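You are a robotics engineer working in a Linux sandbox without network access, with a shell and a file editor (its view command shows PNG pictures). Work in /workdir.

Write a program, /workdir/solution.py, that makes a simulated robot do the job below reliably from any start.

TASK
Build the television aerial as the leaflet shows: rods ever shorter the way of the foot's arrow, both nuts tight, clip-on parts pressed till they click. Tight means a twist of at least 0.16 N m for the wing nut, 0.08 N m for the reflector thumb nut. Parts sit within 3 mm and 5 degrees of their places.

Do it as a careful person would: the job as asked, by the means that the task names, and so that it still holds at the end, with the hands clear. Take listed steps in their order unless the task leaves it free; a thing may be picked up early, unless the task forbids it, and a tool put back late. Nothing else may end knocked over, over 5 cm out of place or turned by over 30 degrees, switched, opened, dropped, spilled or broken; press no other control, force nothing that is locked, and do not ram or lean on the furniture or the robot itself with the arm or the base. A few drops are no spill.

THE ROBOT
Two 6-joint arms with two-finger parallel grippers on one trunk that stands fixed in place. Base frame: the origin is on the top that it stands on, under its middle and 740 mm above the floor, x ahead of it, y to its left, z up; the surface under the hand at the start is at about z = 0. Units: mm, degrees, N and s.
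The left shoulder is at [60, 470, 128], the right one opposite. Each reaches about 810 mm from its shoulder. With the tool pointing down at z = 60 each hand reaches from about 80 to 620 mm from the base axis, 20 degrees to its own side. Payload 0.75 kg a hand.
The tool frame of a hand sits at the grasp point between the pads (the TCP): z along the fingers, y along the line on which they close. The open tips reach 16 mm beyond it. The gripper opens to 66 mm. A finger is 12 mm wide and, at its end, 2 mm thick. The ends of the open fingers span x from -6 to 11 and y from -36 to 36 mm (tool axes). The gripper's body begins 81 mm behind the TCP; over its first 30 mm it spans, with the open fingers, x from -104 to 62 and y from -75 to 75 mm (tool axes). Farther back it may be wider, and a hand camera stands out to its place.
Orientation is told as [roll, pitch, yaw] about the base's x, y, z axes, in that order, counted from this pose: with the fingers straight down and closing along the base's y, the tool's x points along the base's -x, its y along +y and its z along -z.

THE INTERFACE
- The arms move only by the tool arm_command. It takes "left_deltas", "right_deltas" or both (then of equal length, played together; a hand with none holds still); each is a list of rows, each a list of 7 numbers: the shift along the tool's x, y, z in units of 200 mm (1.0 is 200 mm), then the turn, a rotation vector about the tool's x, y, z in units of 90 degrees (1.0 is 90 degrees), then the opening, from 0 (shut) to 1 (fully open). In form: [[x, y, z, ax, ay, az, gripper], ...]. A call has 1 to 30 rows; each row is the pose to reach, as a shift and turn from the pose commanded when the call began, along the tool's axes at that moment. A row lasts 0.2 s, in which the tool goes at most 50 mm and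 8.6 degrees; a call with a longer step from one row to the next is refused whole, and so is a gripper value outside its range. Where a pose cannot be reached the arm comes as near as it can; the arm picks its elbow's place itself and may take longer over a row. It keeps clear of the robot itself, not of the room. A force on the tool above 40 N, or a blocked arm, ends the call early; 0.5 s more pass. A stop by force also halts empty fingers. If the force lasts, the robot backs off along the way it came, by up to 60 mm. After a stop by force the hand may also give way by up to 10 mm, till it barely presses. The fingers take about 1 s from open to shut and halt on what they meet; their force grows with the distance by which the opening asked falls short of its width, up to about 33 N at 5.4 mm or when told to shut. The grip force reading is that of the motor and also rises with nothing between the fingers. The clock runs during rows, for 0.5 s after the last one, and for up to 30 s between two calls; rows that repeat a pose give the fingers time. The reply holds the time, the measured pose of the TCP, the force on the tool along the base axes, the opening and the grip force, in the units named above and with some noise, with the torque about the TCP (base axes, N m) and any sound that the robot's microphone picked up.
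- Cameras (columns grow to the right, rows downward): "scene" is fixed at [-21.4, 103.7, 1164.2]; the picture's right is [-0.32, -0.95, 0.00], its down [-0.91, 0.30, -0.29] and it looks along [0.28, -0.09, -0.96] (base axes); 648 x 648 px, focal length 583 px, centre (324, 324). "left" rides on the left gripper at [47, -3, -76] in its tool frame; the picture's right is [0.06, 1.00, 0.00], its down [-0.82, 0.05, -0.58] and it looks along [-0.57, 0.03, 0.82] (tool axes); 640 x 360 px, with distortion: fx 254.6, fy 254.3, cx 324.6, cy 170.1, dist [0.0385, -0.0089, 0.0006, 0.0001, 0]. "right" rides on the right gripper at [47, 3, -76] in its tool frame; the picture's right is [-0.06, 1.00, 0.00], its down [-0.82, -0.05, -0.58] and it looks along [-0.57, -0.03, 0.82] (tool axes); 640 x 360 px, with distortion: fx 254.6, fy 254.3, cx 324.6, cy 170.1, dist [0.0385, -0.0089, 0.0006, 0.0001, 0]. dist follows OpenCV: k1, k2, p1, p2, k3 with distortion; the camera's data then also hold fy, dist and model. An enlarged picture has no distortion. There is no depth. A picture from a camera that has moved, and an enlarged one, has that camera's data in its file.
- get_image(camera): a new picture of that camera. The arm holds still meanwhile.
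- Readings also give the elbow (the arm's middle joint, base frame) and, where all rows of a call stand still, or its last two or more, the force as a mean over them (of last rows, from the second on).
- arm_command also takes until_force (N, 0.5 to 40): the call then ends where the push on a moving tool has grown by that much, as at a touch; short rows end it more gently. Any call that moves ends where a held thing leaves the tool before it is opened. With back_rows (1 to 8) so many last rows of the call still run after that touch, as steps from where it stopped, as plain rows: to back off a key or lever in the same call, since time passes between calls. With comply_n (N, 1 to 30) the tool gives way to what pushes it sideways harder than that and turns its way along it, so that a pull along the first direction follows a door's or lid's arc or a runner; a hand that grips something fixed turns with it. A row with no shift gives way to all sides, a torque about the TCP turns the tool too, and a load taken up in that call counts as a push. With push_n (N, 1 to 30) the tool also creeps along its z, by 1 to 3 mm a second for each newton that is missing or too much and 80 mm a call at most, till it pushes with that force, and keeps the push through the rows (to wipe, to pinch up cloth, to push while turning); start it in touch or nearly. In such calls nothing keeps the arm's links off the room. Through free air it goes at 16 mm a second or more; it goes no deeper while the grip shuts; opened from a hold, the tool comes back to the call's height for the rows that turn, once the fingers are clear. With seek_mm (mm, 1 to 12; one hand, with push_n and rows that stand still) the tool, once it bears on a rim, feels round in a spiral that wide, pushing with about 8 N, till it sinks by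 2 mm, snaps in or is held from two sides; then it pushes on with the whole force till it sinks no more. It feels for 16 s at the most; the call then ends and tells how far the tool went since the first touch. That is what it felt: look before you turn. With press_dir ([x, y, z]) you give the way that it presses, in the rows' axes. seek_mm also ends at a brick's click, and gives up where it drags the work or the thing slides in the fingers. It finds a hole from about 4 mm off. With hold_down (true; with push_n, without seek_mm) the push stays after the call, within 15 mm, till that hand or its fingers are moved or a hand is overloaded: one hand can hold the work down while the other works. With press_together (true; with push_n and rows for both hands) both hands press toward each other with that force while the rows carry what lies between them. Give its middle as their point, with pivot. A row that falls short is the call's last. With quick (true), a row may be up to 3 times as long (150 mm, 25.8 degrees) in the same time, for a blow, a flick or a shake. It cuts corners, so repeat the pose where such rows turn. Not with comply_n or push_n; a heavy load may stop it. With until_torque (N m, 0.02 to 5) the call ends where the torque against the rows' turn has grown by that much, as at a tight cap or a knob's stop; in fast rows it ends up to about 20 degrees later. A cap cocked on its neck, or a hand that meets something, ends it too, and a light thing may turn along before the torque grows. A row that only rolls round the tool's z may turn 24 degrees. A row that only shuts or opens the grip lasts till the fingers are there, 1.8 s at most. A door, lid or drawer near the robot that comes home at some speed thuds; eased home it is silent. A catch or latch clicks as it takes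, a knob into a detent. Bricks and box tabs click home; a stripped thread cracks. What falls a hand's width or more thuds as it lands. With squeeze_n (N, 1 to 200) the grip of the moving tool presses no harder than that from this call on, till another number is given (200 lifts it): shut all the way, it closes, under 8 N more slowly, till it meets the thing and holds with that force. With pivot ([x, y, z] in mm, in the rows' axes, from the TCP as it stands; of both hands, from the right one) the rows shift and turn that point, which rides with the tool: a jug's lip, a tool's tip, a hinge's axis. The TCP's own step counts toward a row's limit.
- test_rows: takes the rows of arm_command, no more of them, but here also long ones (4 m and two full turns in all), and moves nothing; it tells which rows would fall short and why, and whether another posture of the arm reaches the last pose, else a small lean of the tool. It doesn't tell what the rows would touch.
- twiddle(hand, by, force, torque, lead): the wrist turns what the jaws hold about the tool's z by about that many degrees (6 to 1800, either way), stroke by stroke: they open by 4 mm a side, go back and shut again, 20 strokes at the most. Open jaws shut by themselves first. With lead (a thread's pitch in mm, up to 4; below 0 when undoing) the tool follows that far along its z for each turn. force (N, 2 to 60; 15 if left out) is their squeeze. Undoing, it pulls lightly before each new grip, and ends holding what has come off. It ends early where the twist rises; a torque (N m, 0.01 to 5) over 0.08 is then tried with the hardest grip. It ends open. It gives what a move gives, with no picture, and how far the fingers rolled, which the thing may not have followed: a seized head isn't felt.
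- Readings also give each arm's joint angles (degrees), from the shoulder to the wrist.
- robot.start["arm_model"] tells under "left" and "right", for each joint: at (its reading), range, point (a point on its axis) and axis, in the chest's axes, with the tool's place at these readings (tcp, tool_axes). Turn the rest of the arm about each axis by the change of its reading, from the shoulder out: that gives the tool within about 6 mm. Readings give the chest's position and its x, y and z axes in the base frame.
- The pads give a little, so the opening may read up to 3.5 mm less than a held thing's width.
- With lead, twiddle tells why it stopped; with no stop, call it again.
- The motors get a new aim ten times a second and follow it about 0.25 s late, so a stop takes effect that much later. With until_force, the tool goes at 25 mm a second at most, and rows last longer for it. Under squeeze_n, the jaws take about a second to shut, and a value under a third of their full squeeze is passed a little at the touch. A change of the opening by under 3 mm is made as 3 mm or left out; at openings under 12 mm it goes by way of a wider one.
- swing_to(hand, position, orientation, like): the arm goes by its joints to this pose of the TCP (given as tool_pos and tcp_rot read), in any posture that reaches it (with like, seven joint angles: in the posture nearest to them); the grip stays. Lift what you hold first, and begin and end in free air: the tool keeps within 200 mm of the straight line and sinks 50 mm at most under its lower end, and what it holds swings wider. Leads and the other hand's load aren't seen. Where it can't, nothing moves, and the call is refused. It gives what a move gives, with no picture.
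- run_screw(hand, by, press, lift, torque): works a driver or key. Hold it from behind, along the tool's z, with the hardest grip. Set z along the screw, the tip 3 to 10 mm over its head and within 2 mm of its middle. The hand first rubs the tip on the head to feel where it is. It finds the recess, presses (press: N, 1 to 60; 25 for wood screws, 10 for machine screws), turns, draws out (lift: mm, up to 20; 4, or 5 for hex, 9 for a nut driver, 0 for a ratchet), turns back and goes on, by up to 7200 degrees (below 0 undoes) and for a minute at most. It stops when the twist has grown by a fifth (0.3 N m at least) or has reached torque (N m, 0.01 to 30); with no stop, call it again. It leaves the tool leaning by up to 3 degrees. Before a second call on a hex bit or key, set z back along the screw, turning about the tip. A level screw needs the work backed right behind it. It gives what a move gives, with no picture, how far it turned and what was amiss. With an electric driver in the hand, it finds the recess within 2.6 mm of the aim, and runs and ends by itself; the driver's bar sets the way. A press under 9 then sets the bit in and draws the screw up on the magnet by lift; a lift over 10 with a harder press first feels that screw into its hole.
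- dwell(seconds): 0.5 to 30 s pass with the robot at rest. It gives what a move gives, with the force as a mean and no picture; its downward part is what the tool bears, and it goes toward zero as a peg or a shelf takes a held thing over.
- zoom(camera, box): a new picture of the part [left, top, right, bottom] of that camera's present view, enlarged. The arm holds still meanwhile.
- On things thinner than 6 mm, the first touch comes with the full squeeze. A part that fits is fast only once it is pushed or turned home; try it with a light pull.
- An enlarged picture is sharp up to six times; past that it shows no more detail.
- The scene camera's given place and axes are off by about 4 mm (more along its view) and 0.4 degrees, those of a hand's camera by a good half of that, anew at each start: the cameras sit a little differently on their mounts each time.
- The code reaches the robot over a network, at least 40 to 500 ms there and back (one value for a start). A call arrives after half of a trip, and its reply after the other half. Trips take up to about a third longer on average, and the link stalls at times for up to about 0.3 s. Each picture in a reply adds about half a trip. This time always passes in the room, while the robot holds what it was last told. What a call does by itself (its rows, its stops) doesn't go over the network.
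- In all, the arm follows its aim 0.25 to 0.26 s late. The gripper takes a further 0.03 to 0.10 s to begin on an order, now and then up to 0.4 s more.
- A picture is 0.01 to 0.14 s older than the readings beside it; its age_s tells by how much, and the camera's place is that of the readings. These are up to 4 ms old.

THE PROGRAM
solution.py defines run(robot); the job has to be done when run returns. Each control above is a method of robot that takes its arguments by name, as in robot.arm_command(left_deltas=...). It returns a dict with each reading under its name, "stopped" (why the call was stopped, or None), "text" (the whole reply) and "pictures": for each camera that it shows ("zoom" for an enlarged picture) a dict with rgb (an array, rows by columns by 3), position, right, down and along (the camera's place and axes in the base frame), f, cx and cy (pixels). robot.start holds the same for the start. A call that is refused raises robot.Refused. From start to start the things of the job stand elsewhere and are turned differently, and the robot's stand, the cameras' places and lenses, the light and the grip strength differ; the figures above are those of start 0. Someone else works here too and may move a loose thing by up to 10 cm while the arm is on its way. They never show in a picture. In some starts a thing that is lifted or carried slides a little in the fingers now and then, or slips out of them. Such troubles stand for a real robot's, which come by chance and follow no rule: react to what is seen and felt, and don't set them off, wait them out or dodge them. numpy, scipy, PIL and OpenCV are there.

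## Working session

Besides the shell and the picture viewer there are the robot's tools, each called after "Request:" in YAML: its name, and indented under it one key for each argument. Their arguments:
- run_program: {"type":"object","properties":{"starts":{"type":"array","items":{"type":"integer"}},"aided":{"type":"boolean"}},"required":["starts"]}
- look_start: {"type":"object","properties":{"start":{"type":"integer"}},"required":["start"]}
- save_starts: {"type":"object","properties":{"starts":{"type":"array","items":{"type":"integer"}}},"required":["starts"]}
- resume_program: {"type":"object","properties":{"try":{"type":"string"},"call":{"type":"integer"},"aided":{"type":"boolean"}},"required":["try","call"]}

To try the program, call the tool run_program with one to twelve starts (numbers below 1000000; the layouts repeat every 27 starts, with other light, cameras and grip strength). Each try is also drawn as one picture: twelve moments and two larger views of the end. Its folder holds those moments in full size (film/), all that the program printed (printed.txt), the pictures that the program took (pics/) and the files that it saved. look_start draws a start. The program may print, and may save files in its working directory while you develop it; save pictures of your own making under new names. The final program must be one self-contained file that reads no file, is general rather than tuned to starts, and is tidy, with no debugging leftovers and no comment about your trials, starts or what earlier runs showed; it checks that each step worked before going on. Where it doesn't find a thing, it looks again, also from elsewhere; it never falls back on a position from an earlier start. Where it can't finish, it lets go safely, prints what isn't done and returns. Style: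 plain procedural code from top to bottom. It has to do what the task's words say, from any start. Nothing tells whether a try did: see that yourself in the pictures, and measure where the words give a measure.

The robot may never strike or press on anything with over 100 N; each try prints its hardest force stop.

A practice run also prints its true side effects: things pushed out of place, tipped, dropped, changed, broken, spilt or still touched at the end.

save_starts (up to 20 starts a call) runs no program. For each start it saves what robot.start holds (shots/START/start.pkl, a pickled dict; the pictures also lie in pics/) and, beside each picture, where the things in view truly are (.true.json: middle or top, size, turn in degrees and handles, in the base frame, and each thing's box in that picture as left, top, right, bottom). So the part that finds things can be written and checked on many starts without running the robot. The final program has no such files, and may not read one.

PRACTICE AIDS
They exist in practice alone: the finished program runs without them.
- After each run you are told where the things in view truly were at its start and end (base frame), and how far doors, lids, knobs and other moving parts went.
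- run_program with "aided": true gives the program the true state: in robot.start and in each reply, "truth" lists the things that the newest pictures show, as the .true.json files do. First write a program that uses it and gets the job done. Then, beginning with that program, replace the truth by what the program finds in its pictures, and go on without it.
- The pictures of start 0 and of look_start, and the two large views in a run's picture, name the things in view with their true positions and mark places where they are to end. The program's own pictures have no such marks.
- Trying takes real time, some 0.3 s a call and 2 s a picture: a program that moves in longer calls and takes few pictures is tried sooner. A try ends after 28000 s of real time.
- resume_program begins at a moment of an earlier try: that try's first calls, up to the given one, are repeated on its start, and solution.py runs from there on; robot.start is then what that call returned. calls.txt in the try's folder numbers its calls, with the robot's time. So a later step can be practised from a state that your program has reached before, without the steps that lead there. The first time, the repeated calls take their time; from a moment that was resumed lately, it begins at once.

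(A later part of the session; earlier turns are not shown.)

Request:
run_program:
  starts: [1,3,4,5,6,8,9,10,11,12,13,15]

```text
start 1: the program ran to its end; ended at 2328 s after 1372 calls; force stops 0; side effects: none; picture: runs/041_start1/film.png
truly, at the start (base frame, mm): aerial boom middle [205.0, 20.0, 20.0], turned -90.0 degrees; boom clamp middle [113.0, -293.0, 6.0], turned -138.0 degrees; reflector grid middle [388.0, 418.0, 58.0], turned -86.0 degrees; balun board middle [400.0, 285.0, 24.0], turned -90.0 degrees; aerial mast middle [168.0, 307.0, 18.0], turned 142.0 degrees; wing nut middle [213.0, -397.0, 15.0], turned 169.0 degrees; red aerial rod middle [385.0, -330.0, 21.0], turned -90.0 degrees; orange aerial rod middle [385.0, -225.0, 21.0], turned -90.0 degrees; yellow aerial rod middle [385.0, -400.0, 21.0], turned -90.0 degrees; green aerial rod middle [385.0, -295.0, 21.0], turned -90.0 degrees; blue aerial rod middle [385.0, -365.0, 21.0], turned -90.0 degrees; white aerial rod middle [385.0, -260.0, 21.0], turned -90.0 degrees; reflector thumb nut middle [273.0, -269.0, 15.0], turned 37.0 degrees; dipole loop middle [360.0, 350.0, 26.0], turned -90.0 degrees; grey dipole lid middle [315.0, 285.0, 13.0], turned -90.0 degrees; aerial foot middle [365.0, 30.0, 28.0], turned -90.0 degrees
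truly, at the end (base frame, mm): aerial boom middle [366.0, 29.0, 130.0], turned -91.0 degrees; boom clamp middle [366.0, 30.0, 131.0], turned -91.0 degrees; reflector grid middle [369.0, 214.0, 171.0], turned -91.0 degrees; balun board middle [368.0, 149.0, 156.0], turned 89.0 degrees; aerial mast middle [365.0, 30.0, 83.0], turned 89.0 degrees; wing nut middle [365.0, 30.0, 145.0], turned 148.0 degrees; red aerial rod middle [367.0, 84.0, 134.0], turned 89.0 degrees; orange aerial rod middle [365.0, -15.0, 134.0], turned 88.0 degrees; yellow aerial rod middle [364.0, -55.0, 134.0], turned 89.0 degrees; green aerial rod middle [363.0, -95.0, 134.0], turned 89.0 degrees; blue aerial rod middle [362.0, -134.0, 134.0], turned 89.0 degrees; white aerial rod middle [362.0, -172.0, 134.0], turned -91.0 degrees; reflector thumb nut middle [369.0, 199.0, 143.0], turned 25.0 degrees; dipole loop middle [368.0, 149.0, 139.0], turned 89.0 degrees; grey dipole lid middle [368.0, 149.0, 155.0], turned 89.0 degrees; red dust cap middle [368.0, 149.0, 169.0], turned 151.0 degrees
[207] clamp: the clamp does not lie as it did
The aerial is built.
calls 1372 cpu 232

start 3: the program ran to its end; ended at 3170 s after 2032 calls; force stops 0; side effects: none; picture: runs/041_start3/film.png
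truly, at the start (base frame, mm): aerial boom middle [205.0, 20.0, 20.0], turned -90.0 degrees; boom clamp middle [266.0, -428.0, 9.0], turned 156.0 degrees; reflector grid middle [432.0, 458.0, 58.0], turned 72.0 degrees; balun board middle [380.0, 265.0, 24.0], turned -14.0 degrees; aerial mast middle [180.0, 304.0, 19.0], turned 167.0 degrees; wing nut middle [503.0, -283.0, 15.0], turned 176.0 degrees; red aerial rod middle [407.0, -335.0, 15.0], turned -3.0 degrees; orange aerial rod middle [385.0, -225.0, 21.0], turned -90.0 degrees; yellow aerial rod middle [385.0, -400.0, 21.0], turned -90.0 degrees; green aerial rod middle [385.0, -295.0, 21.0], turned -90.0 degrees; blue aerial rod middle [385.0, -365.0, 21.0], turned -90.0 degrees; white aerial rod middle [385.0, -260.0, 21.0], turned -90.0 degrees; reflector thumb nut middle [219.0, -351.0, 15.0], turned -18.0 degrees; dipole loop middle [360.0, 350.0, 26.0], turned -90.0 degrees; grey dipole lid middle [271.0, 258.0, 13.0], turned -124.0 degrees; red dust cap middle [498.0, 354.0, 17.0], turned -1.0 degrees
truly, at the end (base frame, mm): aerial boom middle [366.0, 30.0, 130.0], turned -90.0 degrees; boom clamp middle [366.0, 31.0, 131.0], turned 91.0 degrees; reflector grid middle [366.0, 215.0, 171.0], turned -91.0 degrees; balun board middle [366.0, 150.0, 156.0], turned 90.0 degrees; aerial mast middle [365.0, 30.0, 83.0], turned 90.0 degrees; wing nut middle [365.0, 30.0, 145.0], turned 51.0 degrees; red aerial rod middle [407.0, -335.0, 15.0], turned -3.0 degrees; orange aerial rod middle [385.0, -225.0, 21.0], turned -90.0 degrees; yellow aerial rod middle [134.0, -19.0, 13.0], turned -150.0 degrees; green aerial rod middle [255.0, -5.0, 21.0], turned -150.0 degrees; blue aerial rod middle [210.0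, -3.0, 21.0], turned -150.0 degrees; white aerial rod middle [104.0, -20.0, 13.0], turned 30.0 degrees; reflector thumb nut middle [366.0, 200.0, 143.0], turned -55.0 degrees; dipole loop middle [366.0, 150.0, 139.0], turned -90.0 degrees; grey dipole lid middle [366.0, 150.0, 155.0], turned 90.0 degrees; red dust cap middle [366.0, 150.0, 169.0], turned -175.0 degrees
[863] thumb nut: the thumb nut is not tight
[1356] red: there is no way to take the green
[1391] red: the white does not lie as it did
[1544] red: the red does not lie as it did
[1646] red: the red is not to be found
[1744] red: the red is not to be found
[1839] red: the red is not to be found
[1937] red: the red is not to be found
[2032] red: the red is not to be found
given up after cap
calls 2032 cpu 321

start 4: the program ran to its end; ended at 3714 s after 2076 calls; force stops 0; side effects: none; picture: runs/041_start4/film.png
truly, at the start (base frame, mm): aerial boom middle [180.0, -2.0, 20.0], turned 119.0 degrees; boom clamp middle [123.0, -227.0, 6.0], turned -91.0 degrees; reflector grid middle [473.0, 415.0, 58.0], turned 90.0 degrees; balun board middle [520.0, 350.0, 21.0], turned -138.0 degrees; aerial mast middle [143.0, 318.0, 15.0], turned -62.0 degrees; wing nut middle [183.0, -364.0, 15.0], turned -170.0 degrees; red aerial rod middle [385.0, -330.0, 21.0], turned -90.0 degrees; orange aerial rod middle [385.0, -225.0, 21.0], turned -90.0 degrees; yellow aerial rod middle [385.0, -400.0, 21.0], turned -90.0 degrees; green aerial rod middle [385.0, -295.0, 21.0], turned -90.0 degrees; blue aerial rod middle [385.0, -365.0, 21.0], turned -90.0 degrees; white aerial rod middle [252.0, -334.0, 15.0], turned 177.0 degrees; reflector thumb nut middle [174.0, -299.0, 15.0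], turned 167.0 degrees; dipole loop middle [360.0, 350.0, 26.0], turned -90.0 degrees; grey dipole lid middle [391.0, 285.0, 13.0], turned 3.0 degrees; red dust cap middle [481.0, 298.0, 17.0], turned -57.0 degrees
truly, at the end (base frame, mm): aerial boom middle [365.0, 30.0, 130.0], turned -90.0 degrees; boom clamp middle [365.0, 30.0, 131.0], turned 90.0 degrees; reflector grid middle [364.0, 214.0, 171.0], turned -89.0 degrees; aerial mast middle [365.0, 30.0, 83.0], turned 91.0 degrees; wing nut middle [365.0, 30.0, 145.0], turned 86.0 degrees; red aerial rod middle [365.0, 85.0, 134.0], turned -90.0 degrees; orange aerial rod middle [365.0, -14.0, 134.0], turned 90.0 degrees; yellow aerial rod middle [366.0, -54.0, 134.0], turned -89.0 degrees; green aerial rod middle [366.0, -94.0, 134.0], turned -90.0 degrees; blue aerial rod middle [385.0, -365.0, 21.0], turned -90.0 degrees; white aerial rod middle [252.0, -334.0, 15.0], turned -178.0 degrees; reflector thumb nut middle [364.0, 200.0, 143.0], turned 163.0 degrees; dipole loop middle [364.0, 150.0, 139.0], turned 90.0 degrees; grey dipole lid middle [364.0, 150.0, 155.0], turned 90.0 degrees; red dust cap middle [364.0, 150.0, 169.0], turned -58.0 degrees; aerial foot middle [365.0, 30.0, 28.0], turned -90.0 degrees
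[1007] red: the red does not lie as it did
[1388] blue: the blue is not to be found
[1487] blue: the blue is not to be found
[1586] blue: the blue is not to be found
[1684] blue: the blue is not to be found
[1782] blue: the blue is not to be found
[1880] blue: the blue is not to be found
[1978] blue: the blue is not to be found
[2076] blue: the blue is not to be found
given up after green
calls 2076 cpu 298

start 5: the program ran to its end; ended at 3726 s after 2223 calls; force stops 0; side effects: none; picture: runs/041_start5/film.png
truly, at the start (base frame, mm): aerial boom middle [205.0, -80.0, 20.0], turned -90.0 degrees; boom clamp middle [81.0, -340.0, 6.0], turned 118.0 degrees; reflector grid middle [360.0, 325.0, 58.0], turned -90.0 degrees; balun board middle [408.0, 170.0, 24.0], turned -133.0 degrees; aerial mast middle [194.0, 261.0, 19.0], turned -31.0 degrees; wing nut middle [237.0, -383.0, 15.0], turned -171.0 degrees; red aerial rod middle [385.0, -430.0, 21.0], turned -90.0 degrees; orange aerial rod middle [424.0, -325.0, 15.0], turned -6.0 degrees; yellow aerial rod middle [491.0, -527.0, 12.0], turned -87.0 degrees; green aerial rod middle [385.0, -395.0, 21.0], turned -90.0 degrees; blue aerial rod middle [385.0, -465.0, 21.0], turned -90.0 degrees; white aerial rod middle [385.0, -360.0, 21.0], turned -90.0 degrees; reflector thumb nut middle [177.0, -370.0, 15.0], turned -180.0 degrees; dipole loop middle [360.0, 250.0, 26.0], turned -90.0 degrees; grey dipole lid middle [315.0, 185.0, 13.0], turned -90.0 degrees; red dust cap middle [486.0, 181.0, 17.0], turned -77.0 degrees
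truly, at the end (base frame, mm): aerial boom middle [365.0, -71.0, 130.0], turned -90.0 degrees; boom clamp middle [364.0, -71.0, 131.0], turned 90.0 degrees; reflector grid middle [364.0, 114.0, 171.0], turned -90.0 degrees; balun board middle [364.0, 50.0, 156.0], turned -90.0 degrees; aerial mast middle [365.0, -70.0, 83.0], turned 90.0 degrees; wing nut middle [365.0, -70.0, 145.0], turned 123.0 degrees; red aerial rod middle [365.0, -16.0, 134.0], turned -90.0 degrees; orange aerial rod middle [365.0, -115.0, 134.0], turned 90.0 degrees; yellow aerial rod middle [365.0, -155.0, 134.0], turned -90.0 degrees; green aerial rod middle [137.0, -23.0, 13.0], turned -150.0 degrees; blue aerial rod middle [385.0, -465.0, 21.0], turned -90.0 degrees; white aerial rod middle [198.0, -8.0, 21.0], turned 60.0 degrees; reflector thumb nut middle [364.0, 99.0, 143.0], turned -104.0 degrees; dipole loop middle [364.0, 49.0, 139.0], turned -90.0 degrees; grey dipole lid middle [364.0, 49.0, 155.0], turned -90.0 degrees; red dust cap middle [364.0, 49.0, 169.0], turned 103.0 degrees
[1148] orange: there is no way to take the green
[1528] green: the green is not to be found
[1628] green: the green is not to be found
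[1728] green: the green is not to be found
[1827] green: the green is not to be found
[1926] green: the green is not to be found
[2025] green: the green is not to be found
[2124] green: the green is not to be found
[2223] green: the green is not to be found
given up after yellow
calls 2223 cpu 321

start 6: the program ran to its end; ended at 781 s after 1350 calls; force stops 0; side effects: none; picture: runs/041_start6/film.png
truly, at the start (base frame, mm): aerial boom middle [205.0, -80.0, 20.0], turned -90.0 degrees; boom clamp middle [260.0, -323.0, 14.0], turned 77.0 degrees; reflector grid middle [360.0, 325.0, 58.0], turned -90.0 degrees; balun board middle [405.0, 168.0, 24.0], turned -127.0 degrees; aerial mast middle [132.0, 197.0, 16.0], turned 74.0 degrees; wing nut middle [175.0, -372.0, 15.0], turned -128.0 degrees; red aerial rod middle [255.0, -463.0, 15.0], turned 172.0 degrees; orange aerial rod middle [385.0, -325.0, 21.0], turned -90.0 degrees; yellow aerial rod middle [385.0, -500.0, 21.0], turned -90.0 degrees; green aerial rod middle [385.0, -395.0, 21.0], turned -90.0 degrees; blue aerial rod middle [385.0, -465.0, 21.0], turned -90.0 degrees; white aerial rod middle [385.0, -360.0, 21.0], turned -90.0 degrees; reflector thumb nut middle [217.0, -384.0, 15.0], turned -148.0 degrees; dipole loop middle [360.0, 250.0, 26.0], turned -90.0 degrees; grey dipole lid middle [281.0, 144.0, 13.0], turned 78.0 degrees; red dust cap middle [519.0, 270.0, 9.0], turned -18.0 degrees
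truly, at the end (base frame, mm): aerial boom middle [365.0, -70.0, 130.0], turned -90.0 degrees; boom clamp middle [365.0, -70.0, 131.0], turned 90.0 degrees; reflector grid middle [360.0, 325.0, 58.0], turned -90.0 degrees; balun board middle [405.0, 168.0, 24.0], turned -127.0 degrees; aerial mast middle [365.0, -70.0, 83.0], turned 90.0 degrees; wing nut middle [175.0, -372.0, 15.0], turned -128.0 degrees; red aerial rod middle [255.0, -463.0, 15.0], turned 172.0 degrees; orange aerial rod middle [385.0, -325.0, 21.0], turned -90.0 degrees; yellow aerial rod middle [385.0, -500.0, 21.0], turned -90.0 degrees; green aerial rod middle [385.0, -395.0, 21.0], turned -90.0 degrees; blue aerial rod middle [385.0, -465.0, 21.0], turned -90.0 degrees; white aerial rod middle [385.0, -360.0, 21.0], turned -90.0 degrees; reflector thumb nut middle [217.0, -384.0, 15.0], turned -148.0 degrees; dipole loop middle [360.0, 250.0, 26.0], turned -90.0 degrees; grey dipole lid middle [281.0, 144.0, 13.0], turned 78.0 degrees; red dust cap middle [519.0, 270.0, 9.0], turned -18.0 degrees
[298] wing nut: there is no way to take the wing nut
[449] wing nut: there is no way to take the wing nut
[594] wing nut: there is no way to take the wing nut
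[725] wing nut: there is no way to take the wing nut
[861] wing nut: there is no way to take the wing nut
[1018] wing nut: there is no way to take the wing nut
[1185] wing nut: there is no way to take the wing nut
[1348] wing nut: there is no way to take the wing nut
Not done: wing nut, reflector, thumb nut, dipole, balun, lid, cap, red, orange, yellow, green, blue, white
calls 1350 cpu 146

start 8: the program ran to its end; ended at 1098 s after 1585 calls; force stops 0; side effects: none; picture: runs/041_start8/film.png
truly, at the start (base frame, mm): aerial boom middle [242.0, 92.0, 20.0], turned 88.0 degrees; boom clamp middle [229.0, -194.0, 14.0], turned -153.0 degrees; reflector grid middle [317.0, 434.0, 58.0], turned 101.0 degrees; balun board middle [370.0, 278.0, 24.0], turned -170.0 degrees; aerial mast middle [151.0, 304.0, 16.0], turned 22.0 degrees; wing nut middle [237.0, -303.0, 15.0], turned -63.0 degrees; red aerial rod middle [385.0, -330.0, 21.0], turned -90.0 degrees; orange aerial rod middle [385.0, -225.0, 21.0], turned -90.0 degrees; yellow aerial rod middle [353.0, -405.0, 15.0], turned -106.0 degrees; green aerial rod middle [385.0, -295.0, 21.0], turned -90.0 degrees; blue aerial rod middle [163.0, -257.0, 13.0], turned -173.0 degrees; white aerial rod middle [385.0, -260.0, 21.0], turned -90.0 degrees; reflector thumb nut middle [198.0, -460.0, 7.0], turned 179.0 degrees; dipole loop middle [360.0, 350.0, 26.0], turned -90.0 degrees; grey dipole lid middle [315.0, 285.0, 13.0], turned -90.0 degrees; aerial foot middle [365.0, 30.0, 28.0], turned -90.0 degrees
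truly, at the end (base frame, mm): aerial boom middle [365.0, 31.0, 130.0], turned -90.0 degrees; boom clamp middle [365.0, 30.0, 131.0], turned -91.0 degrees; reflector grid middle [365.0, 216.0, 171.0], turned -90.0 degrees; balun board middle [370.0, 278.0, 24.0], turned -170.0 degrees; aerial mast middle [365.0, 30.0, 83.0], turned 90.0 degrees; wing nut middle [365.0, 30.0, 145.0], turned -19.0 degrees; red aerial rod middle [385.0, -330.0, 21.0], turned -90.0 degrees; orange aerial rod middle [385.0, -225.0, 21.0], turned -90.0 degrees; yellow aerial rod middle [353.0, -405.0, 15.0], turned -105.0 degrees; green aerial rod middle [385.0, -295.0, 21.0], turned -90.0 degrees; blue aerial rod middle [163.0, -257.0, 13.0], turned -173.0 degrees; white aerial rod middle [385.0, -260.0, 21.0], turned -90.0 degrees; reflector thumb nut middle [198.0, -460.0, 7.0], turned 179.0 degrees; dipole loop middle [360.0, 350.0, 26.0], turned -90.0 degrees; grey dipole lid middle [315.0, 285.0, 13.0], turned -90.0 degrees; white lead plug middle [246.0, -493.0, 13.0], turned 0.0 degrees
[722] thumb nut: the fingers do not get to the thumb nut
[851] thumb nut: there is no way to take the thumb nut
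[973] thumb nut: there is no way to take the thumb nut
[1095] thumb nut: there is no way to take the thumb nut
[1217] thumb nut: there is no way to take the thumb nut
[1339] thumb nut: there is no way to take the thumb nut
[1461] thumb nut: there is no way to take the thumb nut
[1583] thumb nut: there is no way to take the thumb nut
Not done: thumb nut, dipole, balun, lid, cap, red, orange, yellow, green, blue, white
calls 1585 cpu 161

start 9: the program ran to its end; ended at 3057 s after 1811 calls; force stops 0; side effects: none; picture: runs/041_start9/film.png
truly, at the start (base frame, mm): aerial boom middle [205.0, -80.0, 20.0], turned -90.0 degrees; boom clamp middle [193.0, -529.0, 9.0], turned -35.0 degrees; reflector grid middle [360.0, 325.0, 58.0], turned -90.0 degrees; balun board middle [523.0, 182.0, 21.0], turned -139.0 degrees; aerial mast middle [205.0, 271.0, 19.0], turned -65.0 degrees; wing nut middle [256.0, -374.0, 15.0], turned 146.0 degrees; red aerial rod middle [385.0, -430.0, 21.0], turned -90.0 degrees; orange aerial rod middle [385.0, -325.0, 21.0], turned -90.0 degrees; yellow aerial rod middle [429.0, -536.0, 13.0], turned -97.0 degrees; green aerial rod middle [385.0, -395.0, 21.0], turned -90.0 degrees; blue aerial rod middle [385.0, -465.0, 21.0], turned -90.0 degrees; white aerial rod middle [385.0, -360.0, 21.0], turned -90.0 degrees; reflector thumb nut middle [508.0, -378.0, 15.0], turned -70.0 degrees; dipole loop middle [360.0, 250.0, 26.0], turned -90.0 degrees; grey dipole lid middle [315.0, 185.0, 13.0], turned -90.0 degrees; red dust cap middle [319.0, 396.0, 7.0], turned -180.0 degrees
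truly, at the end (base frame, mm): aerial boom middle [365.0, -71.0, 130.0], turned -90.0 degrees; boom clamp middle [364.0, -71.0, 131.0], turned 90.0 degrees; reflector grid middle [366.0, 114.0, 171.0], turned -91.0 degrees; balun board middle [365.0, 49.0, 156.0], turned -90.0 degrees; aerial mast middle [365.0, -71.0, 83.0], turned 90.0 degrees; wing nut middle [365.0, -71.0, 145.0], turned -172.0 degrees; red aerial rod middle [365.0, -16.0, 134.0], turned 90.0 degrees; orange aerial rod middle [365.0, -107.0, 136.0], turned -90.0 degrees; yellow aerial rod middle [429.0, -536.0, 13.0], turned -97.0 degrees; green aerial rod middle [385.0, -395.0, 21.0], turned -90.0 degrees; blue aerial rod middle [385.0, -465.0, 21.0], turned -90.0 degrees; white aerial rod middle [385.0, -360.0, 21.0], turned -90.0 degrees; reflector thumb nut middle [365.0, 99.0, 143.0], turned 65.0 degrees; dipole loop middle [365.0, 49.0, 139.0], turned 90.0 degrees; grey dipole lid middle [365.0, 49.0, 155.0], turned -90.0 degrees; red dust cap middle [365.0, 49.0, 169.0], turned 92.0 degrees
[1109] orange: the orange does not sit in its place
[1216] orange: the orange is not to be found
[1314] orange: the orange is not to be found
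[1412] orange: the orange is not to be found
[1510] orange: the orange is not to be found
[1608] orange: the orange is not to be found
[1708] orange: the orange is not to be found
[1806] orange: the orange is not to be found
Not done: orange, yellow, green, blue, white
calls 1811 cpu 255

start 10: the program ran to its end; ended at 2419 s after 1671 calls; force stops 1, the hardest at 47 N; side effects: none; picture: runs/041_start10/film.png
truly, at the start (base frame, mm): aerial boom middle [137.0, -128.0, 17.0], turned -77.0 degrees; boom clamp middle [231.0, -434.0, 6.0], turned -174.0 degrees; reflector grid middle [315.0, 464.0, 58.0], turned -78.0 degrees; balun board middle [271.0, 244.0, 24.0], turned -167.0 degrees; aerial mast middle [174.0, 341.0, 18.0], turned -33.0 degrees; wing nut middle [251.0, -342.0, 15.0], turned -180.0 degrees; red aerial rod middle [385.0, -330.0, 21.0], turned -90.0 degrees; orange aerial rod middle [385.0, -225.0, 21.0], turned -90.0 degrees; yellow aerial rod middle [385.0, -400.0, 21.0], turned -90.0 degrees; green aerial rod middle [385.0, -295.0, 21.0], turned -90.0 degrees; blue aerial rod middle [385.0, -365.0, 21.0], turned -90.0 degrees; white aerial rod middle [385.0, -260.0, 21.0], turned -90.0 degrees; reflector thumb nut middle [232.0, -376.0, 15.0], turned -155.0 degrees; dipole loop middle [360.0, 350.0, 26.0], turned -90.0 degrees; grey dipole lid middle [335.0, 272.0, 13.0], turned -75.0 degrees; white lead plug middle [434.0, -493.0, 13.0], turned 179.0 degrees
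truly, at the end (base frame, mm): aerial boom middle [365.0, 29.0, 130.0], turned -90.0 degrees; boom clamp middle [365.0, 30.0, 131.0], turned 92.0 degrees; reflector grid middle [364.0, 214.0, 171.0], turned -90.0 degrees; balun board middle [271.0, 244.0, 24.0], turned -167.0 degrees; aerial mast middle [365.0, 30.0, 83.0], turned 90.0 degrees; wing nut middle [365.0, 30.0, 145.0], turned 155.0 degrees; red aerial rod middle [385.0, -330.0, 21.0], turned -90.0 degrees; orange aerial rod middle [385.0, -225.0, 21.0], turned -90.0 degrees; yellow aerial rod middle [385.0, -400.0, 21.0], turned -90.0 degrees; green aerial rod middle [385.0, -295.0, 21.0], turned -90.0 degrees; blue aerial rod middle [385.0, -365.0, 21.0], turned -90.0 degrees; white aerial rod middle [385.0, -260.0, 21.0], turned -90.0 degrees; reflector thumb nut middle [364.0, 199.0, 143.0], turned 23.0 degrees; dipole loop middle [364.0, 149.0, 139.0], turned 90.0 degrees; grey dipole lid middle [335.0, 272.0, 13.0], turned -75.0 degrees; red dust cap middle [456.0, 256.0, 17.0], turned -143.0 degrees
[119] mast: the left arm was stopped: stopped in row 3 (left hand): the force on the tool passed its limit at 47 N (the readings are from after the stop); the commanded pose is now the measured one
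[566] wing nut: the wing nut is not tight
[685] reflector: the reflector is not to be made out in the fingers
[1191] balun: the balun is not to be found
[1287] balun: the balun is not to be found
[1384] balun: the balun is not to be found
[1480] balun: the balun is not to be found
[1575] balun: the balun is not to be found
[1671] balun: the balun is not to be found
given up after dipole
calls 1671 cpu 215

start 11: the program ran to its end; ended at 4064 s after 2355 calls; force stops 3, the hardest at 46 N; side effects: none; picture: runs/041_start11/film.png
truly, at the start (base frame, mm): aerial boom middle [132.0, -210.0, 17.0], turned -80.0 degrees; reflector grid middle [360.0, 225.0, 58.0], turned -90.0 degrees; balun board middle [474.0, 65.0, 24.0], turned 38.0 degrees; aerial mast middle [182.0, 143.0, 19.0], turned 141.0 degrees; wing nut middle [213.0, -593.0, 15.0], turned 101.0 degrees; red aerial rod middle [385.0, -530.0, 21.0], turned -90.0 degrees; orange aerial rod middle [385.0, -425.0, 21.0], turned -90.0 degrees; yellow aerial rod middle [385.0, -600.0, 21.0], turned -90.0 degrees; green aerial rod middle [385.0, -495.0, 21.0], turned -90.0 degrees; blue aerial rod middle [385.0, -565.0, 21.0], turned -90.0 degrees; white aerial rod middle [249.0, -459.0, 15.0], turned 81.0 degrees; reflector thumb nut middle [285.0, -561.0, 15.0], turned 141.0 degrees; dipole loop middle [360.0, 150.0, 26.0], turned -90.0 degrees; grey dipole lid middle [274.0, 59.0, 13.0], turned -50.0 degrees; red dust cap middle [452.0, 296.0, 7.0], turned 179.0 degrees; yellow cloth middle [320.0, 434.0, 20.0], its own corners [[227.0, 503.0, 1.0], [262.0, 402.0, 1.0], [383.0, 339.0, 1.0], [313.0, 520.0, 18.0]], 22% lying open
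truly, at the end (base frame, mm): aerial boom middle [364.0, -170.0, 130.0], turned -90.0 degrees; boom clamp middle [364.0, -169.0, 131.0], turned 90.0 degrees; reflector grid middle [365.0, 15.0, 171.0], turned -90.0 degrees; balun board middle [364.0, -50.0, 156.0], turned 90.0 degrees; aerial mast middle [364.0, -170.0, 83.0], turned 90.0 degrees; wing nut middle [364.0, -170.0, 145.0], turned -61.0 degrees; red aerial rod middle [364.0, -115.0, 134.0], turned 90.0 degrees; orange aerial rod middle [363.0, -210.0, 136.0], turned -90.0 degrees; yellow aerial rod middle [385.0, -600.0, 21.0], turned -90.0 degrees; green aerial rod middle [385.0, -495.0, 21.0], turned -90.0 degrees; blue aerial rod middle [385.0, -565.0, 21.0], turned -90.0 degrees; reflector thumb nut middle [364.0, 0.0, 143.0], turned -76.0 degrees; dipole loop middle [364.0, -50.0, 139.0], turned -90.0 degrees; grey dipole lid middle [364.0, -50.0, 155.0], turned 90.0 degrees; red dust cap middle [364.0, -50.0, 169.0], turned -40.0 degrees; yellow cloth middle [320.0, 434.0, 20.0], its own corners [[227.0, 503.0, 1.0], [262.0, 402.0, 1.0], [383.0, 339.0, 1.0], [313.0, 520.0, 18.0]], 22% lying open
[144] mast: the right arm was stopped: stopped in row 2 (right hand): the force on the tool passed its limit at 46 N (the readings are from after the stop); the commanded pose is now the measured one
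[207] mast: the right arm was stopped: stopped in row 3 (right hand): the force on the tool passed its limit at 46 N (the readings are from after the stop); the commanded pose is now the measured one
[1510] orange: the orange does not lie as it did
[1567] orange: the right arm was stopped: stopped in row 3 (right hand): the force on the tool passed its limit at 42 N (the readings are from after the stop); the commanded pose is now the measured one
[1655] orange: the orange does not sit in its place
[1837] orange: the orange is not to be found
[1929] orange: the orange is not to be found
[2179] orange: the orange is not to be found
[2355] orange: the orange is not to be found
given up after red
calls 2355 cpu 336

start 12: the program ran to its end; ended at 2472 s after 1744 calls; force stops 0; side effects: aerial balun is still touched; picture: runs/041_start12/film.png
truly, at the start (base frame, mm): aerial boom middle [205.0, 20.0, 20.0], turned -90.0 degrees; boom clamp middle [246.0, -429.0, 11.0], turned 58.0 degrees; reflector grid middle [360.0, 425.0, 58.0], turned -90.0 degrees; balun board middle [412.0, 265.0, 24.0], turned -68.0 degrees; aerial mast middle [121.0, 264.0, 14.0], turned -73.0 degrees; wing nut middle [259.0, -257.0, 15.0], turned -115.0 degrees; red aerial rod middle [385.0, -330.0, 21.0], turned -90.0 degrees; orange aerial rod middle [385.0, -225.0, 21.0], turned -90.0 degrees; yellow aerial rod middle [385.0, -400.0, 21.0], turned -90.0 degrees; green aerial rod middle [385.0, -295.0, 21.0], turned -90.0 degrees; blue aerial rod middle [385.0, -365.0, 21.0], turned -90.0 degrees; white aerial rod middle [385.0, -260.0, 21.0], turned -90.0 degrees; reflector thumb nut middle [181.0, -333.0, 15.0], turned 126.0 degrees; dipole loop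 middle [360.0, 350.0, 26.0], turned -90.0 degrees; grey dipole lid middle [334.0, 259.0, 13.0], turned -176.0 degrees; red dust cap middle [526.0, 329.0, 7.0], turned 86.0 degrees
truly, at the end (base frame, mm): aerial boom middle [365.0, 29.0, 130.0], turned -89.0 degrees; boom clamp middle [365.0, 29.0, 131.0], turned -88.0 degrees; reflector grid middle [363.0, 213.0, 171.0], turned -89.0 degrees; balun board middle [382.0, 171.0, 190.0], turned -92.0 degrees; aerial mast middle [366.0, 29.0, 83.0], turned 91.0 degrees; wing nut middle [366.0, 29.0, 145.0], turned -5.0 degrees; red aerial rod middle [385.0, -330.0, 21.0], turned -90.0 degrees; orange aerial rod middle [385.0, -225.0, 21.0], turned -90.0 degrees; yellow aerial rod middle [385.0, -400.0, 21.0], turned -90.0 degrees; green aerial rod middle [385.0, -295.0, 21.0], turned -90.0 degrees; blue aerial rod middle [385.0, -365.0, 21.0], turned -90.0 degrees; white aerial rod middle [385.0, -260.0, 21.0], turned -90.0 degrees; reflector thumb nut middle [363.0, 199.0, 143.0], turned 101.0 degrees; dipole loop middle [364.0, 149.0, 139.0], turned 91.0 degrees; grey dipole lid middle [334.0, 259.0, 13.0], turned -176.0 degrees; red dust cap middle [526.0, 329.0, 7.0], turned 86.0 degrees
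[107] mast: the mast does not lie as it did
[235] mast: the fingers do not get to the mast
[282] mast: there is no way to take the mast
[443] boom: the left arm has no free way
[660] clamp: the clamp does not lie as it did
[857] wing nut: the wing nut does not lie as it did
[888] wing nut: the right arm was stopped: stopped in row 8 (right hand): the held thing left the tool; the commanded pose is now the measured one
[1168] reflector: the reflector is not to be made out in the fingers
[1744] balun: the balun is not to be made out in the fingers
given up after dipole
calls 1744 cpu 285

start 13: the program ran to its end; ended at 830 s after 1823 calls; force stops 0; side effects: none; picture: runs/041_start13/film.png
truly, at the start (base frame, mm): aerial boom middle [218.0, 17.0, 20.0], turned -96.0 degrees; boom clamp middle [163.0, -235.0, 9.0], turned 81.0 degrees; reflector grid middle [360.0, 425.0, 58.0], turned -90.0 degrees; balun board middle [445.0, 491.0, 21.0], turned 178.0 degrees; aerial mast middle [139.0, 282.0, 15.0], turned 27.0 degrees; wing nut middle [193.0, -387.0, 15.0], turned 25.0 degrees; red aerial rod middle [191.0, -283.0, 15.0], turned 83.0 degrees; orange aerial rod middle [385.0, -225.0, 21.0], turned -90.0 degrees; yellow aerial rod middle [385.0, -400.0, 21.0], turned -90.0 degrees; green aerial rod middle [385.0, -295.0, 21.0], turned -90.0 degrees; blue aerial rod middle [472.0, -340.0, 15.0], turned -96.0 degrees; white aerial rod middle [385.0, -260.0, 21.0], turned -90.0 degrees; reflector thumb nut middle [264.0, -337.0, 15.0], turned -90.0 degrees; dipole loop middle [360.0, 350.0, 26.0], turned -90.0 degrees; grey dipole lid middle [380.0, 267.0, 13.0], turned 160.0 degrees; red dust cap middle [491.0, 270.0, 17.0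], turned 70.0 degrees
truly, at the end (base frame, mm): aerial boom middle [365.0, 30.0, 130.0], turned -90.0 degrees; boom clamp middle [365.0, 30.0, 131.0], turned -90.0 degrees; reflector grid middle [360.0, 425.0, 58.0], turned -90.0 degrees; balun board middle [445.0, 491.0, 21.0], turned 178.0 degrees; aerial mast middle [365.0, 30.0, 83.0], turned 90.0 degrees; wing nut middle [193.0, -387.0, 15.0], turned 25.0 degrees; red aerial rod middle [191.0, -283.0, 15.0], turned 83.0 degrees; orange aerial rod middle [385.0, -225.0, 21.0], turned -90.0 degrees; yellow aerial rod middle [385.0, -400.0, 21.0], turned -90.0 degrees; green aerial rod middle [385.0, -295.0, 21.0], turned -90.0 degrees; blue aerial rod middle [472.0, -340.0, 15.0], turned -96.0 degrees; white aerial rod middle [385.0, -260.0, 21.0], turned -90.0 degrees; reflector thumb nut middle [264.0, -337.0, 15.0], turned -90.0 degrees; dipole loop middle [360.0, 350.0, 26.0], turned -90.0 degrees; grey dipole lid middle [380.0, 267.0, 13.0], turned 160.0 degrees; red dust cap middle [491.0, 270.0, 17.0], turned 70.0 degrees
[406] wing nut: there is no way to take the wing nut
[611] wing nut: there is no way to take the wing nut
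[806] wing nut: there is no way to take the wing nut
[1001] wing nut: there is no way to take the wing nut
[1211] wing nut: there is no way to take the wing nut
[1406] wing nut: there is no way to take the wing nut
[1616] wing nut: there is no way to take the wing nut
[1821] wing nut: there is no way to take the wing nut
Not done: wing nut, reflector, thumb nut, dipole, balun, lid, cap, red, orange, yellow, green, blue, white
calls 1823 cpu 162

start 15: the program ran to its end; ended at 3633 s after 1963 calls; force stops 0; side effects: none; picture: runs/041_start15/film.png
truly, at the start (base frame, mm): aerial boom middle [197.0, 209.0, 20.0], turned -176.0 degrees; boom clamp middle [60.0, -183.0, 6.0], turned -47.0 degrees; reflector grid middle [360.0, 425.0, 58.0], turned -90.0 degrees; balun board middle [400.0, 285.0, 24.0], turned -90.0 degrees; aerial mast middle [206.0, 335.0, 19.0], turned 113.0 degrees; wing nut middle [199.0, -252.0, 15.0], turned -34.0 degrees; red aerial rod middle [385.0, -330.0, 21.0], turned -90.0 degrees; orange aerial rod middle [385.0, -225.0, 21.0], turned -90.0 degrees; yellow aerial rod middle [385.0, -400.0, 21.0], turned -90.0 degrees; green aerial rod middle [385.0, -295.0, 21.0], turned -90.0 degrees; blue aerial rod middle [385.0, -365.0, 21.0], turned -90.0 degrees; white aerial rod middle [385.0, -260.0, 21.0], turned -90.0 degrees; reflector thumb nut middle [173.0, -388.0, 15.0], turned -164.0 degrees; dipole loop middle [360.0, 350.0, 26.0], turned -90.0 degrees; grey dipole lid middle [315.0, 285.0, 13.0], turned -90.0 degrees; red dust cap middle [521.0, 393.0, 7.0], turned -90.0 degrees
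truly, at the end (base frame, mm): aerial boom middle [365.0, 30.0, 130.0], turned -90.0 degrees; boom clamp middle [365.0, 30.0, 131.0], turned -90.0 degrees; reflector grid middle [365.0, 215.0, 171.0], turned -90.0 degrees; balun board middle [400.0, 285.0, 24.0], turned -90.0 degrees; aerial mast middle [365.0, 30.0, 83.0], turned 90.0 degrees; wing nut middle [365.0, 30.0, 145.0], turned -87.0 degrees; red aerial rod middle [385.0, -330.0, 21.0], turned -90.0 degrees; orange aerial rod middle [385.0, -225.0, 21.0], turned -90.0 degrees; yellow aerial rod middle [385.0, -400.0, 21.0], turned -90.0 degrees; green aerial rod middle [385.0, -295.0, 21.0], turned -90.0 degrees; blue aerial rod middle [385.0, -365.0, 21.0], turned -90.0 degrees; white aerial rod middle [385.0, -260.0, 21.0], turned -90.0 degrees; reflector thumb nut middle [365.0, 200.0, 143.0], turned -43.0 degrees; dipole loop middle [136.0, -19.0, 18.0], turned -178.0 degrees; grey dipole lid middle [315.0, 285.0, 13.0], turned -90.0 degrees; red dust cap middle [521.0, 393.0, 7.0], turned -90.0 degrees
[89] mast: the left arm was stopped: stopped in row 5 (left hand): the held thing left the tool; the commanded pose is now the measured one
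[237] mast: the dipole is not to be found
[803] thumb nut: the thumb nut does not sit in its place
[1315] thumb nut: the thumb nut is not tight
[1570] dipole: the dipole is not to be found
[1668] dipole: the dipole is not to be found
[1767] dipole: the dipole is not to be found
[1865] dipole: the dipole is not to be found
[1963] dipole: the dipole is not to be found
given up after thumb nut
calls 1963 cpu 325
```

```bash
cd /workdir; cat tools/lg.sh; W=200 tools/lg.sh 041_start4 1370 1500 | head -70
```

```text
#!/bin/bash
# lg.sh run from [to]: compact log
awk -v a=${2:-0} -v b=${3:-999999} '{ if (match($0,/^\[[0-9]+\]/)) n=substr($0,2,RLENGTH-2)+0; if (n>=a && n<=b) print }' /workdir/runs/$1/log.txt | grep -v "test_rows" | sed -E 's/(board|leaflet|tray):[0-9.x]+ //g; s/ +/ /g' | cut -c1-${W:-170}
[1388] < do_step TROUBLE the blue is not to be found
[1388] FAILED blue the blue is not to be found
[1388] checkpoint fail2
[1388] > do_step blue 1
[1388] > take_stock
[1402] AERIAL moved [0.7 0.3] 0.33
[1403] > search blue
[1416] NOWHERE go_and_look right
[1425] NOWHERE go_and_look right
[1433] NOWHERE go_and_look left
[1487] < do_step TROUBLE the blue is not to be found
[1487] FAILED blue the blue is not to be found
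[1487] checkpoint fail3
[1487] > do_step blue 2
[1487] > take_stock
```

```bash
cd /workdir; cat src/75_survey.py src/60_look.py; cat tools/replay.py
```

```text
# ---------------------------------------------------------------- the survey: what lies where, and how the arms truly stand

REJECTED = []   # (name, place) of what looked like a part from afar, but was none


def look_for(views, names):
    """Searches the views for the parts; those found go into the world. A view tells the "area" that it shows."""
    levels = [(view, level_view(view, *view["area"], 1.0 if view["camera"] is SCENE else 0.7)) for view in views if "area" in view]
    for name in names:
        known, spots, chosen = [body for other, body in WORLD.items() if other != name], [], []
        for view, level in levels:
            spots += [(strength, view, spot) for strength, spot in seeds(dict(level, free=free_pixels(level, known)), name, 4)]
        for _, view, spot in sorted(spots, key=lambda s: -s[0]):
            if (sum(np.linalg.norm(spot - other) < 20 for _, other in chosen) < 2
                    and not any(name == other and np.linalg.norm((spot - place)[:2]) < 25 for other, place in REJECTED)):
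                chosen.append((view, spot))
        for batch in (chosen[:2], chosen[2:4], chosen[4:8]):
            body = recognise(views, name, batch, known)
            if body and body["shown"] > 0.45 and body["score"] > max(0.86, WORLD.get(name, {}).get("score", 0)):
                WORLD[name] = body
                if body["score"] > 1.05:
                    break
    if "foot" in names and "foot" in WORLD:
        T = WORLD["foot"]["T"]
        WORLD["foot"]["T"] = pose([*T[:2, 3], 8], frame(T[:3, 3], T[:3, 1], EZ)[:3, :3])


def missing():
    return [name for name in LOOKS if name not in WORLD]


def register(view, degrees):
    """Finds the pose of a hand's camera, which may be off by so many degrees, from the known things."""
    camera, bodies, results = view["camera"], standing(), []
    start = camera["T"]
    for roll in range(-degrees, degrees + 1, 2):
        camera["T"] = start @ pose(R=rot(EZ, roll))
        outlines = [outline(view, body, bodies, 60) for body in bodies]
        pixels, normals = (np.vstack([o[k] for o in outlines]) for k in (1, 2))
        if len(pixels) < 30:
            continue
        right, down = np.degrees(best_shift(view, pixels, normals, (0.03 + 0.024 * degrees) * view["f"]) / (1.15 * view["f"]))
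        camera["T"] = camera["T"] @ pose(R=rot(EY, -right) @ rot(EX, down))
        fit([view], bodies, [camera], [tie(None, camera, 2 + 2 * degrees, 1 + degrees / 2)], rounds=(14, 10, 6, 3), most=80)
        results.append((sum(b["matched"] * b["seen"] for b in bodies) / (30 + sum(b["seen"] for b in bodies)), camera["T"]))
    share, camera["T"] = max(results, key=lambda result: result[0], default=(0, start))
    return share > 0.45


def mount_from(view):
    """Where the camera sits on its hand, going by the fingertips in its view."""
    arm, camera = ARM[view["camera"]["hand"]], view["camera"]
    tool = {"T": camera["T"] @ inv(arm["mount"])}
    tips = finger_bodies(tool["T"], arm["width"], FINGERTIPS)
    ties = [tie(None, tool, 3, 0.3)] + [tie(tool, tip, (0.01, 0.05, 0.01), 0.01) for tip in tips]
    fit([dict(view, blind=())], tips, [tool] + tips, ties, rounds=(22, 12, 6, 3))
    return inv(tool["T"]) @ camera["T"]


def fit_model(hand):
    """Fits the arm's errors to the camera poses that have been measured."""
    arm = ARM[hand]
    qs = np.array([camera["q"] for camera in arm["samples"]])
    seen = np.array([inv(camera["T"]) for camera in arm["samples"]])
    slack = np.diag([0.7] * 3 + [np.radians(0.12)] * 3) ** 2
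    weights = np.array([np.linalg.inv(np.linalg.cholesky(camera["doubt"] + slack)) for camera in arm["samples"]])

    def misfit(scaled):
        errors = seen @ modelled_pose(hand, qs, scaled * MODEL_SPREAD) @ arm["mount"]
        errors = np.hstack([errors[:, :3, 3], Rotation.from_matrix(errors[:, :3, :3]).as_rotvec()])
        return np.r_[np.einsum("nij,nj->ni", weights, errors).ravel(), scaled]

    arm["model"] = least_squares(misfit, arm["model"] / MODEL_SPREAD, loss="soft_l1", f_scale=2.0).x * MODEL_SPREAD
    update_pose(hand)


def adjust_all(views):
    """Fits all cameras and all things to all the views at once, and the arms to the cameras."""
    cameras = list({id(view["camera"]): view["camera"] for view in views if view["camera"] is not SCENE}.values())
    bodies = standing()
    ties = [tie(None, camera, 8, 2) for camera in cameras] + [tie(None, SCENE, 5, 0.5)]
    for name, body in WORLD.items():
        flat = {"board": (0.01, 0.01), "tray": (3, 1), "leaflet": (5, 1), "foot": (3, 1)}.get(name)
        ties.append(tie(None, body, (flat[0], flat[0], 0.02), (0.02, 0.02, flat[1])) if flat else rest_tie(body))
    information, _ = fit(views, bodies, cameras + [SCENE] + bodies, ties, rounds=(7, 3), most=150)
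    doubts = np.linalg.inv(information)
    for i, camera in enumerate(cameras):
        camera["doubt"] = doubts[6 * i:6 * i + 6, 6 * i:6 * i + 6]
    for hand in {camera["hand"] for camera in cameras}:
        fit_model(hand)


def complete(views):
    """Brings all views into agreement, drops what they do not bear out and looks for what is missing."""
    adjust_all(views)
    for name in LOOKS:
        if name in WORLD and WORLD[name]["matched"] < 0.62:
            del WORLD[name]
    if missing():
        look_for(views, missing())
    adjust_all(views)


def learn_from(view):
    """Uses a hand's wide view to know the arm better. Tells whether it was of use."""
    camera = view["camera"]
    arm = ARM[camera["hand"]]
    if not (len(arm["samples"]) > 1 and register(view, 2) or register(view, 4 if len(arm["samples"]) > 2 else 8)):
        return False
    camera["doubt"] = np.diag([1.5] * 3 + [np.radians(0.3)] * 3) ** 2
    arm["samples"].append(camera)
    fit_model(camera["hand"])
    return True


def scan_aims(hand):
    """Spots spread over the hand's half of the bench, first those with most known things round them."""
    board, s = WORLD["board"]["T"][:3, 3], -SIDE[hand]
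    aims = [np.array([x, y, 10.0]) for x, y in ((board[0] + 25, board[1] + 70 * s), (board[0] + 50, board[1] + 300 * s),
                                                (board[0] + 40, board[1] + 430 * s), (190, 300 * s), (200, 60 * s))]
    return sorted(aims, key=lambda aim: -min(3, sum(np.linalg.norm(middle(b) - aim) < 170 for b in standing("board"))))


def survey():
    """Finds the things on the bench and calibrates both arms."""
    picture = RIG["robot"].start["pictures"]["scene"]
    SCENE.update(picture=picture, T=camera_pose(picture))
    for hand in HANDS:
        rest(hand)
    views = [dict(scene_view(), area=(BENCH.min(0), BENCH.max(0)))]
    find_fixtures(views[0])
    look_for(views, missing())
    for hand in HANDS:
        mounts = []
        for aim in scan_aims(hand):
            if go_and_look(hand, aim):
                camera = hand_camera(hand)
                wide, close = hand_view(camera), dict(hand_view(camera, aim, 260), area=(aim - 230, aim + 230))
                mounts.append(mount_from(close))
                ARM[hand]["mount"] = mounts[np.argmin([sum(gap(a, b)[0] for b in mounts) for a in mounts])]
                wide["blind"] = close["blind"] = blind_spots(camera)
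                if learn_from(wide):
                    views += [wide, close]
        rest(hand)
        if len(ARM[hand]["samples"]) < 3:
            raise Trouble(f"the {hand} camera does not see enough of the bench")
    complete(views)


# ---------------------------------------------------------------- taking pictures

SCENE = {}   # the fixed camera
BENCH = np.array([(x, y, z) for x in (10, 620) for y in (-700, 600) for z in (0, 60)], float)


def zoom(camera, box):
    return RIG["robot"].zoom(camera=camera, box=[round(float(edge), 1) for edge in box])["pictures"]["zoom"]


def scene_view(points=BENCH, scale=3):
    """The fixed camera's view of all the points, pieced together from enlarged pictures."""
    whole, side = SCENE["picture"], 648 // scale
    centre = np.array([whole["cx"], whole["cy"]])
    pixels = project({"f": whole["f"], "centre": centre}, apply(inv(SCENE["T"]), points))
    low, high = np.clip(pixels.min(0), 0, 640).astype(int), np.clip(pixels.max(0) + 1, 8, 648).astype(int)
    hull, size = cv2.convexHull(pixels.astype(np.float32)), np.maximum(high - low, 8) * scale
    image = np.zeros((size[1], size[0], 3), np.uint8)
    for corner in itertools.product(*(np.minimum(range(a, max(b, a + 1), side), 648 - side) for a, b in zip(low, high))):
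        square = np.float32(corner + side * np.array([(0, 0), (1, 0), (1, 1), (0, 1)]))
        if cv2.intersectConvexConvex(hull, square)[0] > 0:
            tile = zoom("scene", [*corner, *square[2]])
            gain = whole["f"] * scale / tile["f"]
            shift = (centre - low) * scale - 0.5 - gain * (np.array([tile["cx"], tile["cy"]]) - 0.5)
            cv2.warpAffine(tile["rgb"], np.c_[gain * np.eye(2), np.round(shift, 2)], tuple(size.tolist()), image,
                           cv2.INTER_NEAREST, cv2.BORDER_TRANSPARENT)
    cx, cy = (centre - low) * scale
    view = make_view({"rgb": image, "f": whole["f"] * scale, "cx": cx, "cy": cy}, SCENE)
    view["blind"] = arm_bodies("left") + arm_bodies("right") + robot_stands()
    return view


def hand_camera(hand):
    arm = ARM[hand]
    return {"T": arm["T"] @ arm["mount"], "hand": hand, "q": arm["q"]}


def hand_view(camera, aim=None, size=None):
    """A hand camera's view of so many mm round the aim, or all that it sees."""
    box = [0, 0, 640, 360]
    if aim is not None:
        local = apply(inv(camera["T"]), aim)
        flat = local[:2] / max(local[2], 1)
        pixel = np.array([324.6, 170.1]) + 254.5 * flat * (1 + 0.035 * min(flat @ flat, 2))
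        half = np.clip(0.5 * size * 254.5 / max(local[2], 1), 30, 180) * np.array([16 / 9, 1])
        pixel = np.clip(pixel, half, np.array([640, 360]) - half)
        box = [*(pixel - half), *(pixel + half)]
    return dict(make_view(zoom(camera["hand"], box), camera), blind=blind_spots(camera))


def blind_spots(camera):
    """What of the robot may hide things from a hand's camera; its own fingers go with the camera."""
    arm = ARM[camera["hand"]]
    fingers = finger_bodies(inv(arm["mount"]), arm["width"], FINGERS_SEEN)
    other = arm_bodies(OTHER[camera["hand"]])
    return ([dict(body, rides=True, halo=1.0) for body in fingers]
            + [dict(body, halo=2.0) for body in other] + robot_stands())


def viewpoints(hand, aim, distances, elevations, points=()):
    """The reachable tool poses from which the hand's camera sees the aim, and as many of the points as can be."""
    arm, poses = ARM[hand], []
    rays = [inv(arm["mount"] @ pose(R=rot(EX, pitch))) for pitch in ((8, 21) if len(points) else (8,))]
    for distance, elevation, azimuth, ray in itertools.product(distances, elevations, range(0, 360, 20), rays):
        back = rot(EZ, azimuth) @ rot(EY, -elevation) @ EX
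        T = frame(aim + distance * back, rot(EZ, azimuth) @ EY, -back)
        poses.append(T @ joint_turn(2, np.arange(0, 360, 30)) @ ray)
    poses = np.concatenate(poses)
    qs = joints_for(hand, poses)
    poses, qs = poses[joint_room(qs) > 3], qs[joint_room(qs) > 3]
    cost = np.abs(qs - arm["q"]) @ [1, 1, 1, 0.5, 0.5, 0.2] + 8 * np.maximum(15 - joint_room(qs), 0) + 1.5 * np.abs(qs[:, 3])
    if len(points):
        screens = [body for body in standing() + fixtures() if np.linalg.norm(middle(body) - aim) < 120 + body["shape"]["radius"]]
        shares = np.array([seen_share(hand, T, FULL_WIDTH, points, screens) for T in poses])
        good = shares > 0.55 * shares.max(initial=0)
        poses, cost = poses[good], (cost - 700 * shares)[good]
    return poses[np.argsort(cost)]


def seen_share(hand, T, width, points, screens):
    """Which share of the points the hand's camera would see with the tool at T."""
    camera = T @ ARM[hand]["mount"]
    local = apply(inv(camera), points)
    inside = np.all(np.abs(local[:, :2]) < local[:, 2:] * [1.05, 0.6], 1)
    return np.mean(inside & in_sight(camera[:3, 3], points, finger_bodies(T, width - 3, FINGERS_SEEN) + screens))


def in_sight(eye, points, bodies):
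    free = np.ones(len(points), bool)
    for body in bodies:
        free &= ~hidden(points, eye, body, -0.3)
    return free


def go_and_look(hand, aim, distances=(270,), elevations=(70, 55), points=(), margin=30):
    """Takes the hand to where its camera sees the aim from above. Tells whether there is such a place."""
    obstacles, mount = standing() + fixtures(), ARM[hand]["mount"]
    return travel_to_any(hand, (T for T in viewpoints(hand, aim, distances, elevations, points)
                                if T[2, 3] > 15 + 4 * margin and hand_fits(hand, T, FULL_WIDTH, obstacles, margin)
                                and in_sight((T @ mount)[:3, 3], np.array([aim + 30 * EZ]), fixtures()).all()))
from dev import *
def load_ck(path):
    d = pickle.load(open(path, "rb"))
    WORLD.clear(); WORLD.update({k: dict(v, shape=SHAPES[k]) for k, v in d["world"].items()})
    for h in HANDS: ARM[h].clear(); ARM[h].update(d["arm"][h])
    SCENE.update(d["scene"]); LIGHT.update(d["light"]); REJECTED[:] = d["rejected"]; FITTED[:] = d["fitted"]
def load_pic(f):
    j=json.load(open(f[:-4]+'.json')); j['rgb']=cv2.imread(f)[...,::-1]; return j
COL={'mast':(0,255,255),'foot':(0,255,0),'boom':(255,0,255)}
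def big(view,box,k,bodies=None,gamma=0.55):
    x0,y0,x1,y1=box
    im=(255*(np.clip(view['image'][y0:y1,x0:x1,::-1],0,255)/255.)**gamma).astype(np.uint8)
    im=cv2.resize(im,None,fx=k,fy=k,interpolation=cv2.INTER_CUBIC)
    for n,b in WORLD.items():
        if bodies is not None and n not in bodies or not shows(view,b): continue
        for u,v in outline(view,b,list(WORLD.values()),3000)[1]:
            cv2.circle(im,(int((u-x0+.5)*k),int((v-y0+.5)*k)),1,COL.get(n,(0,0,255)),-1)
    return im
```

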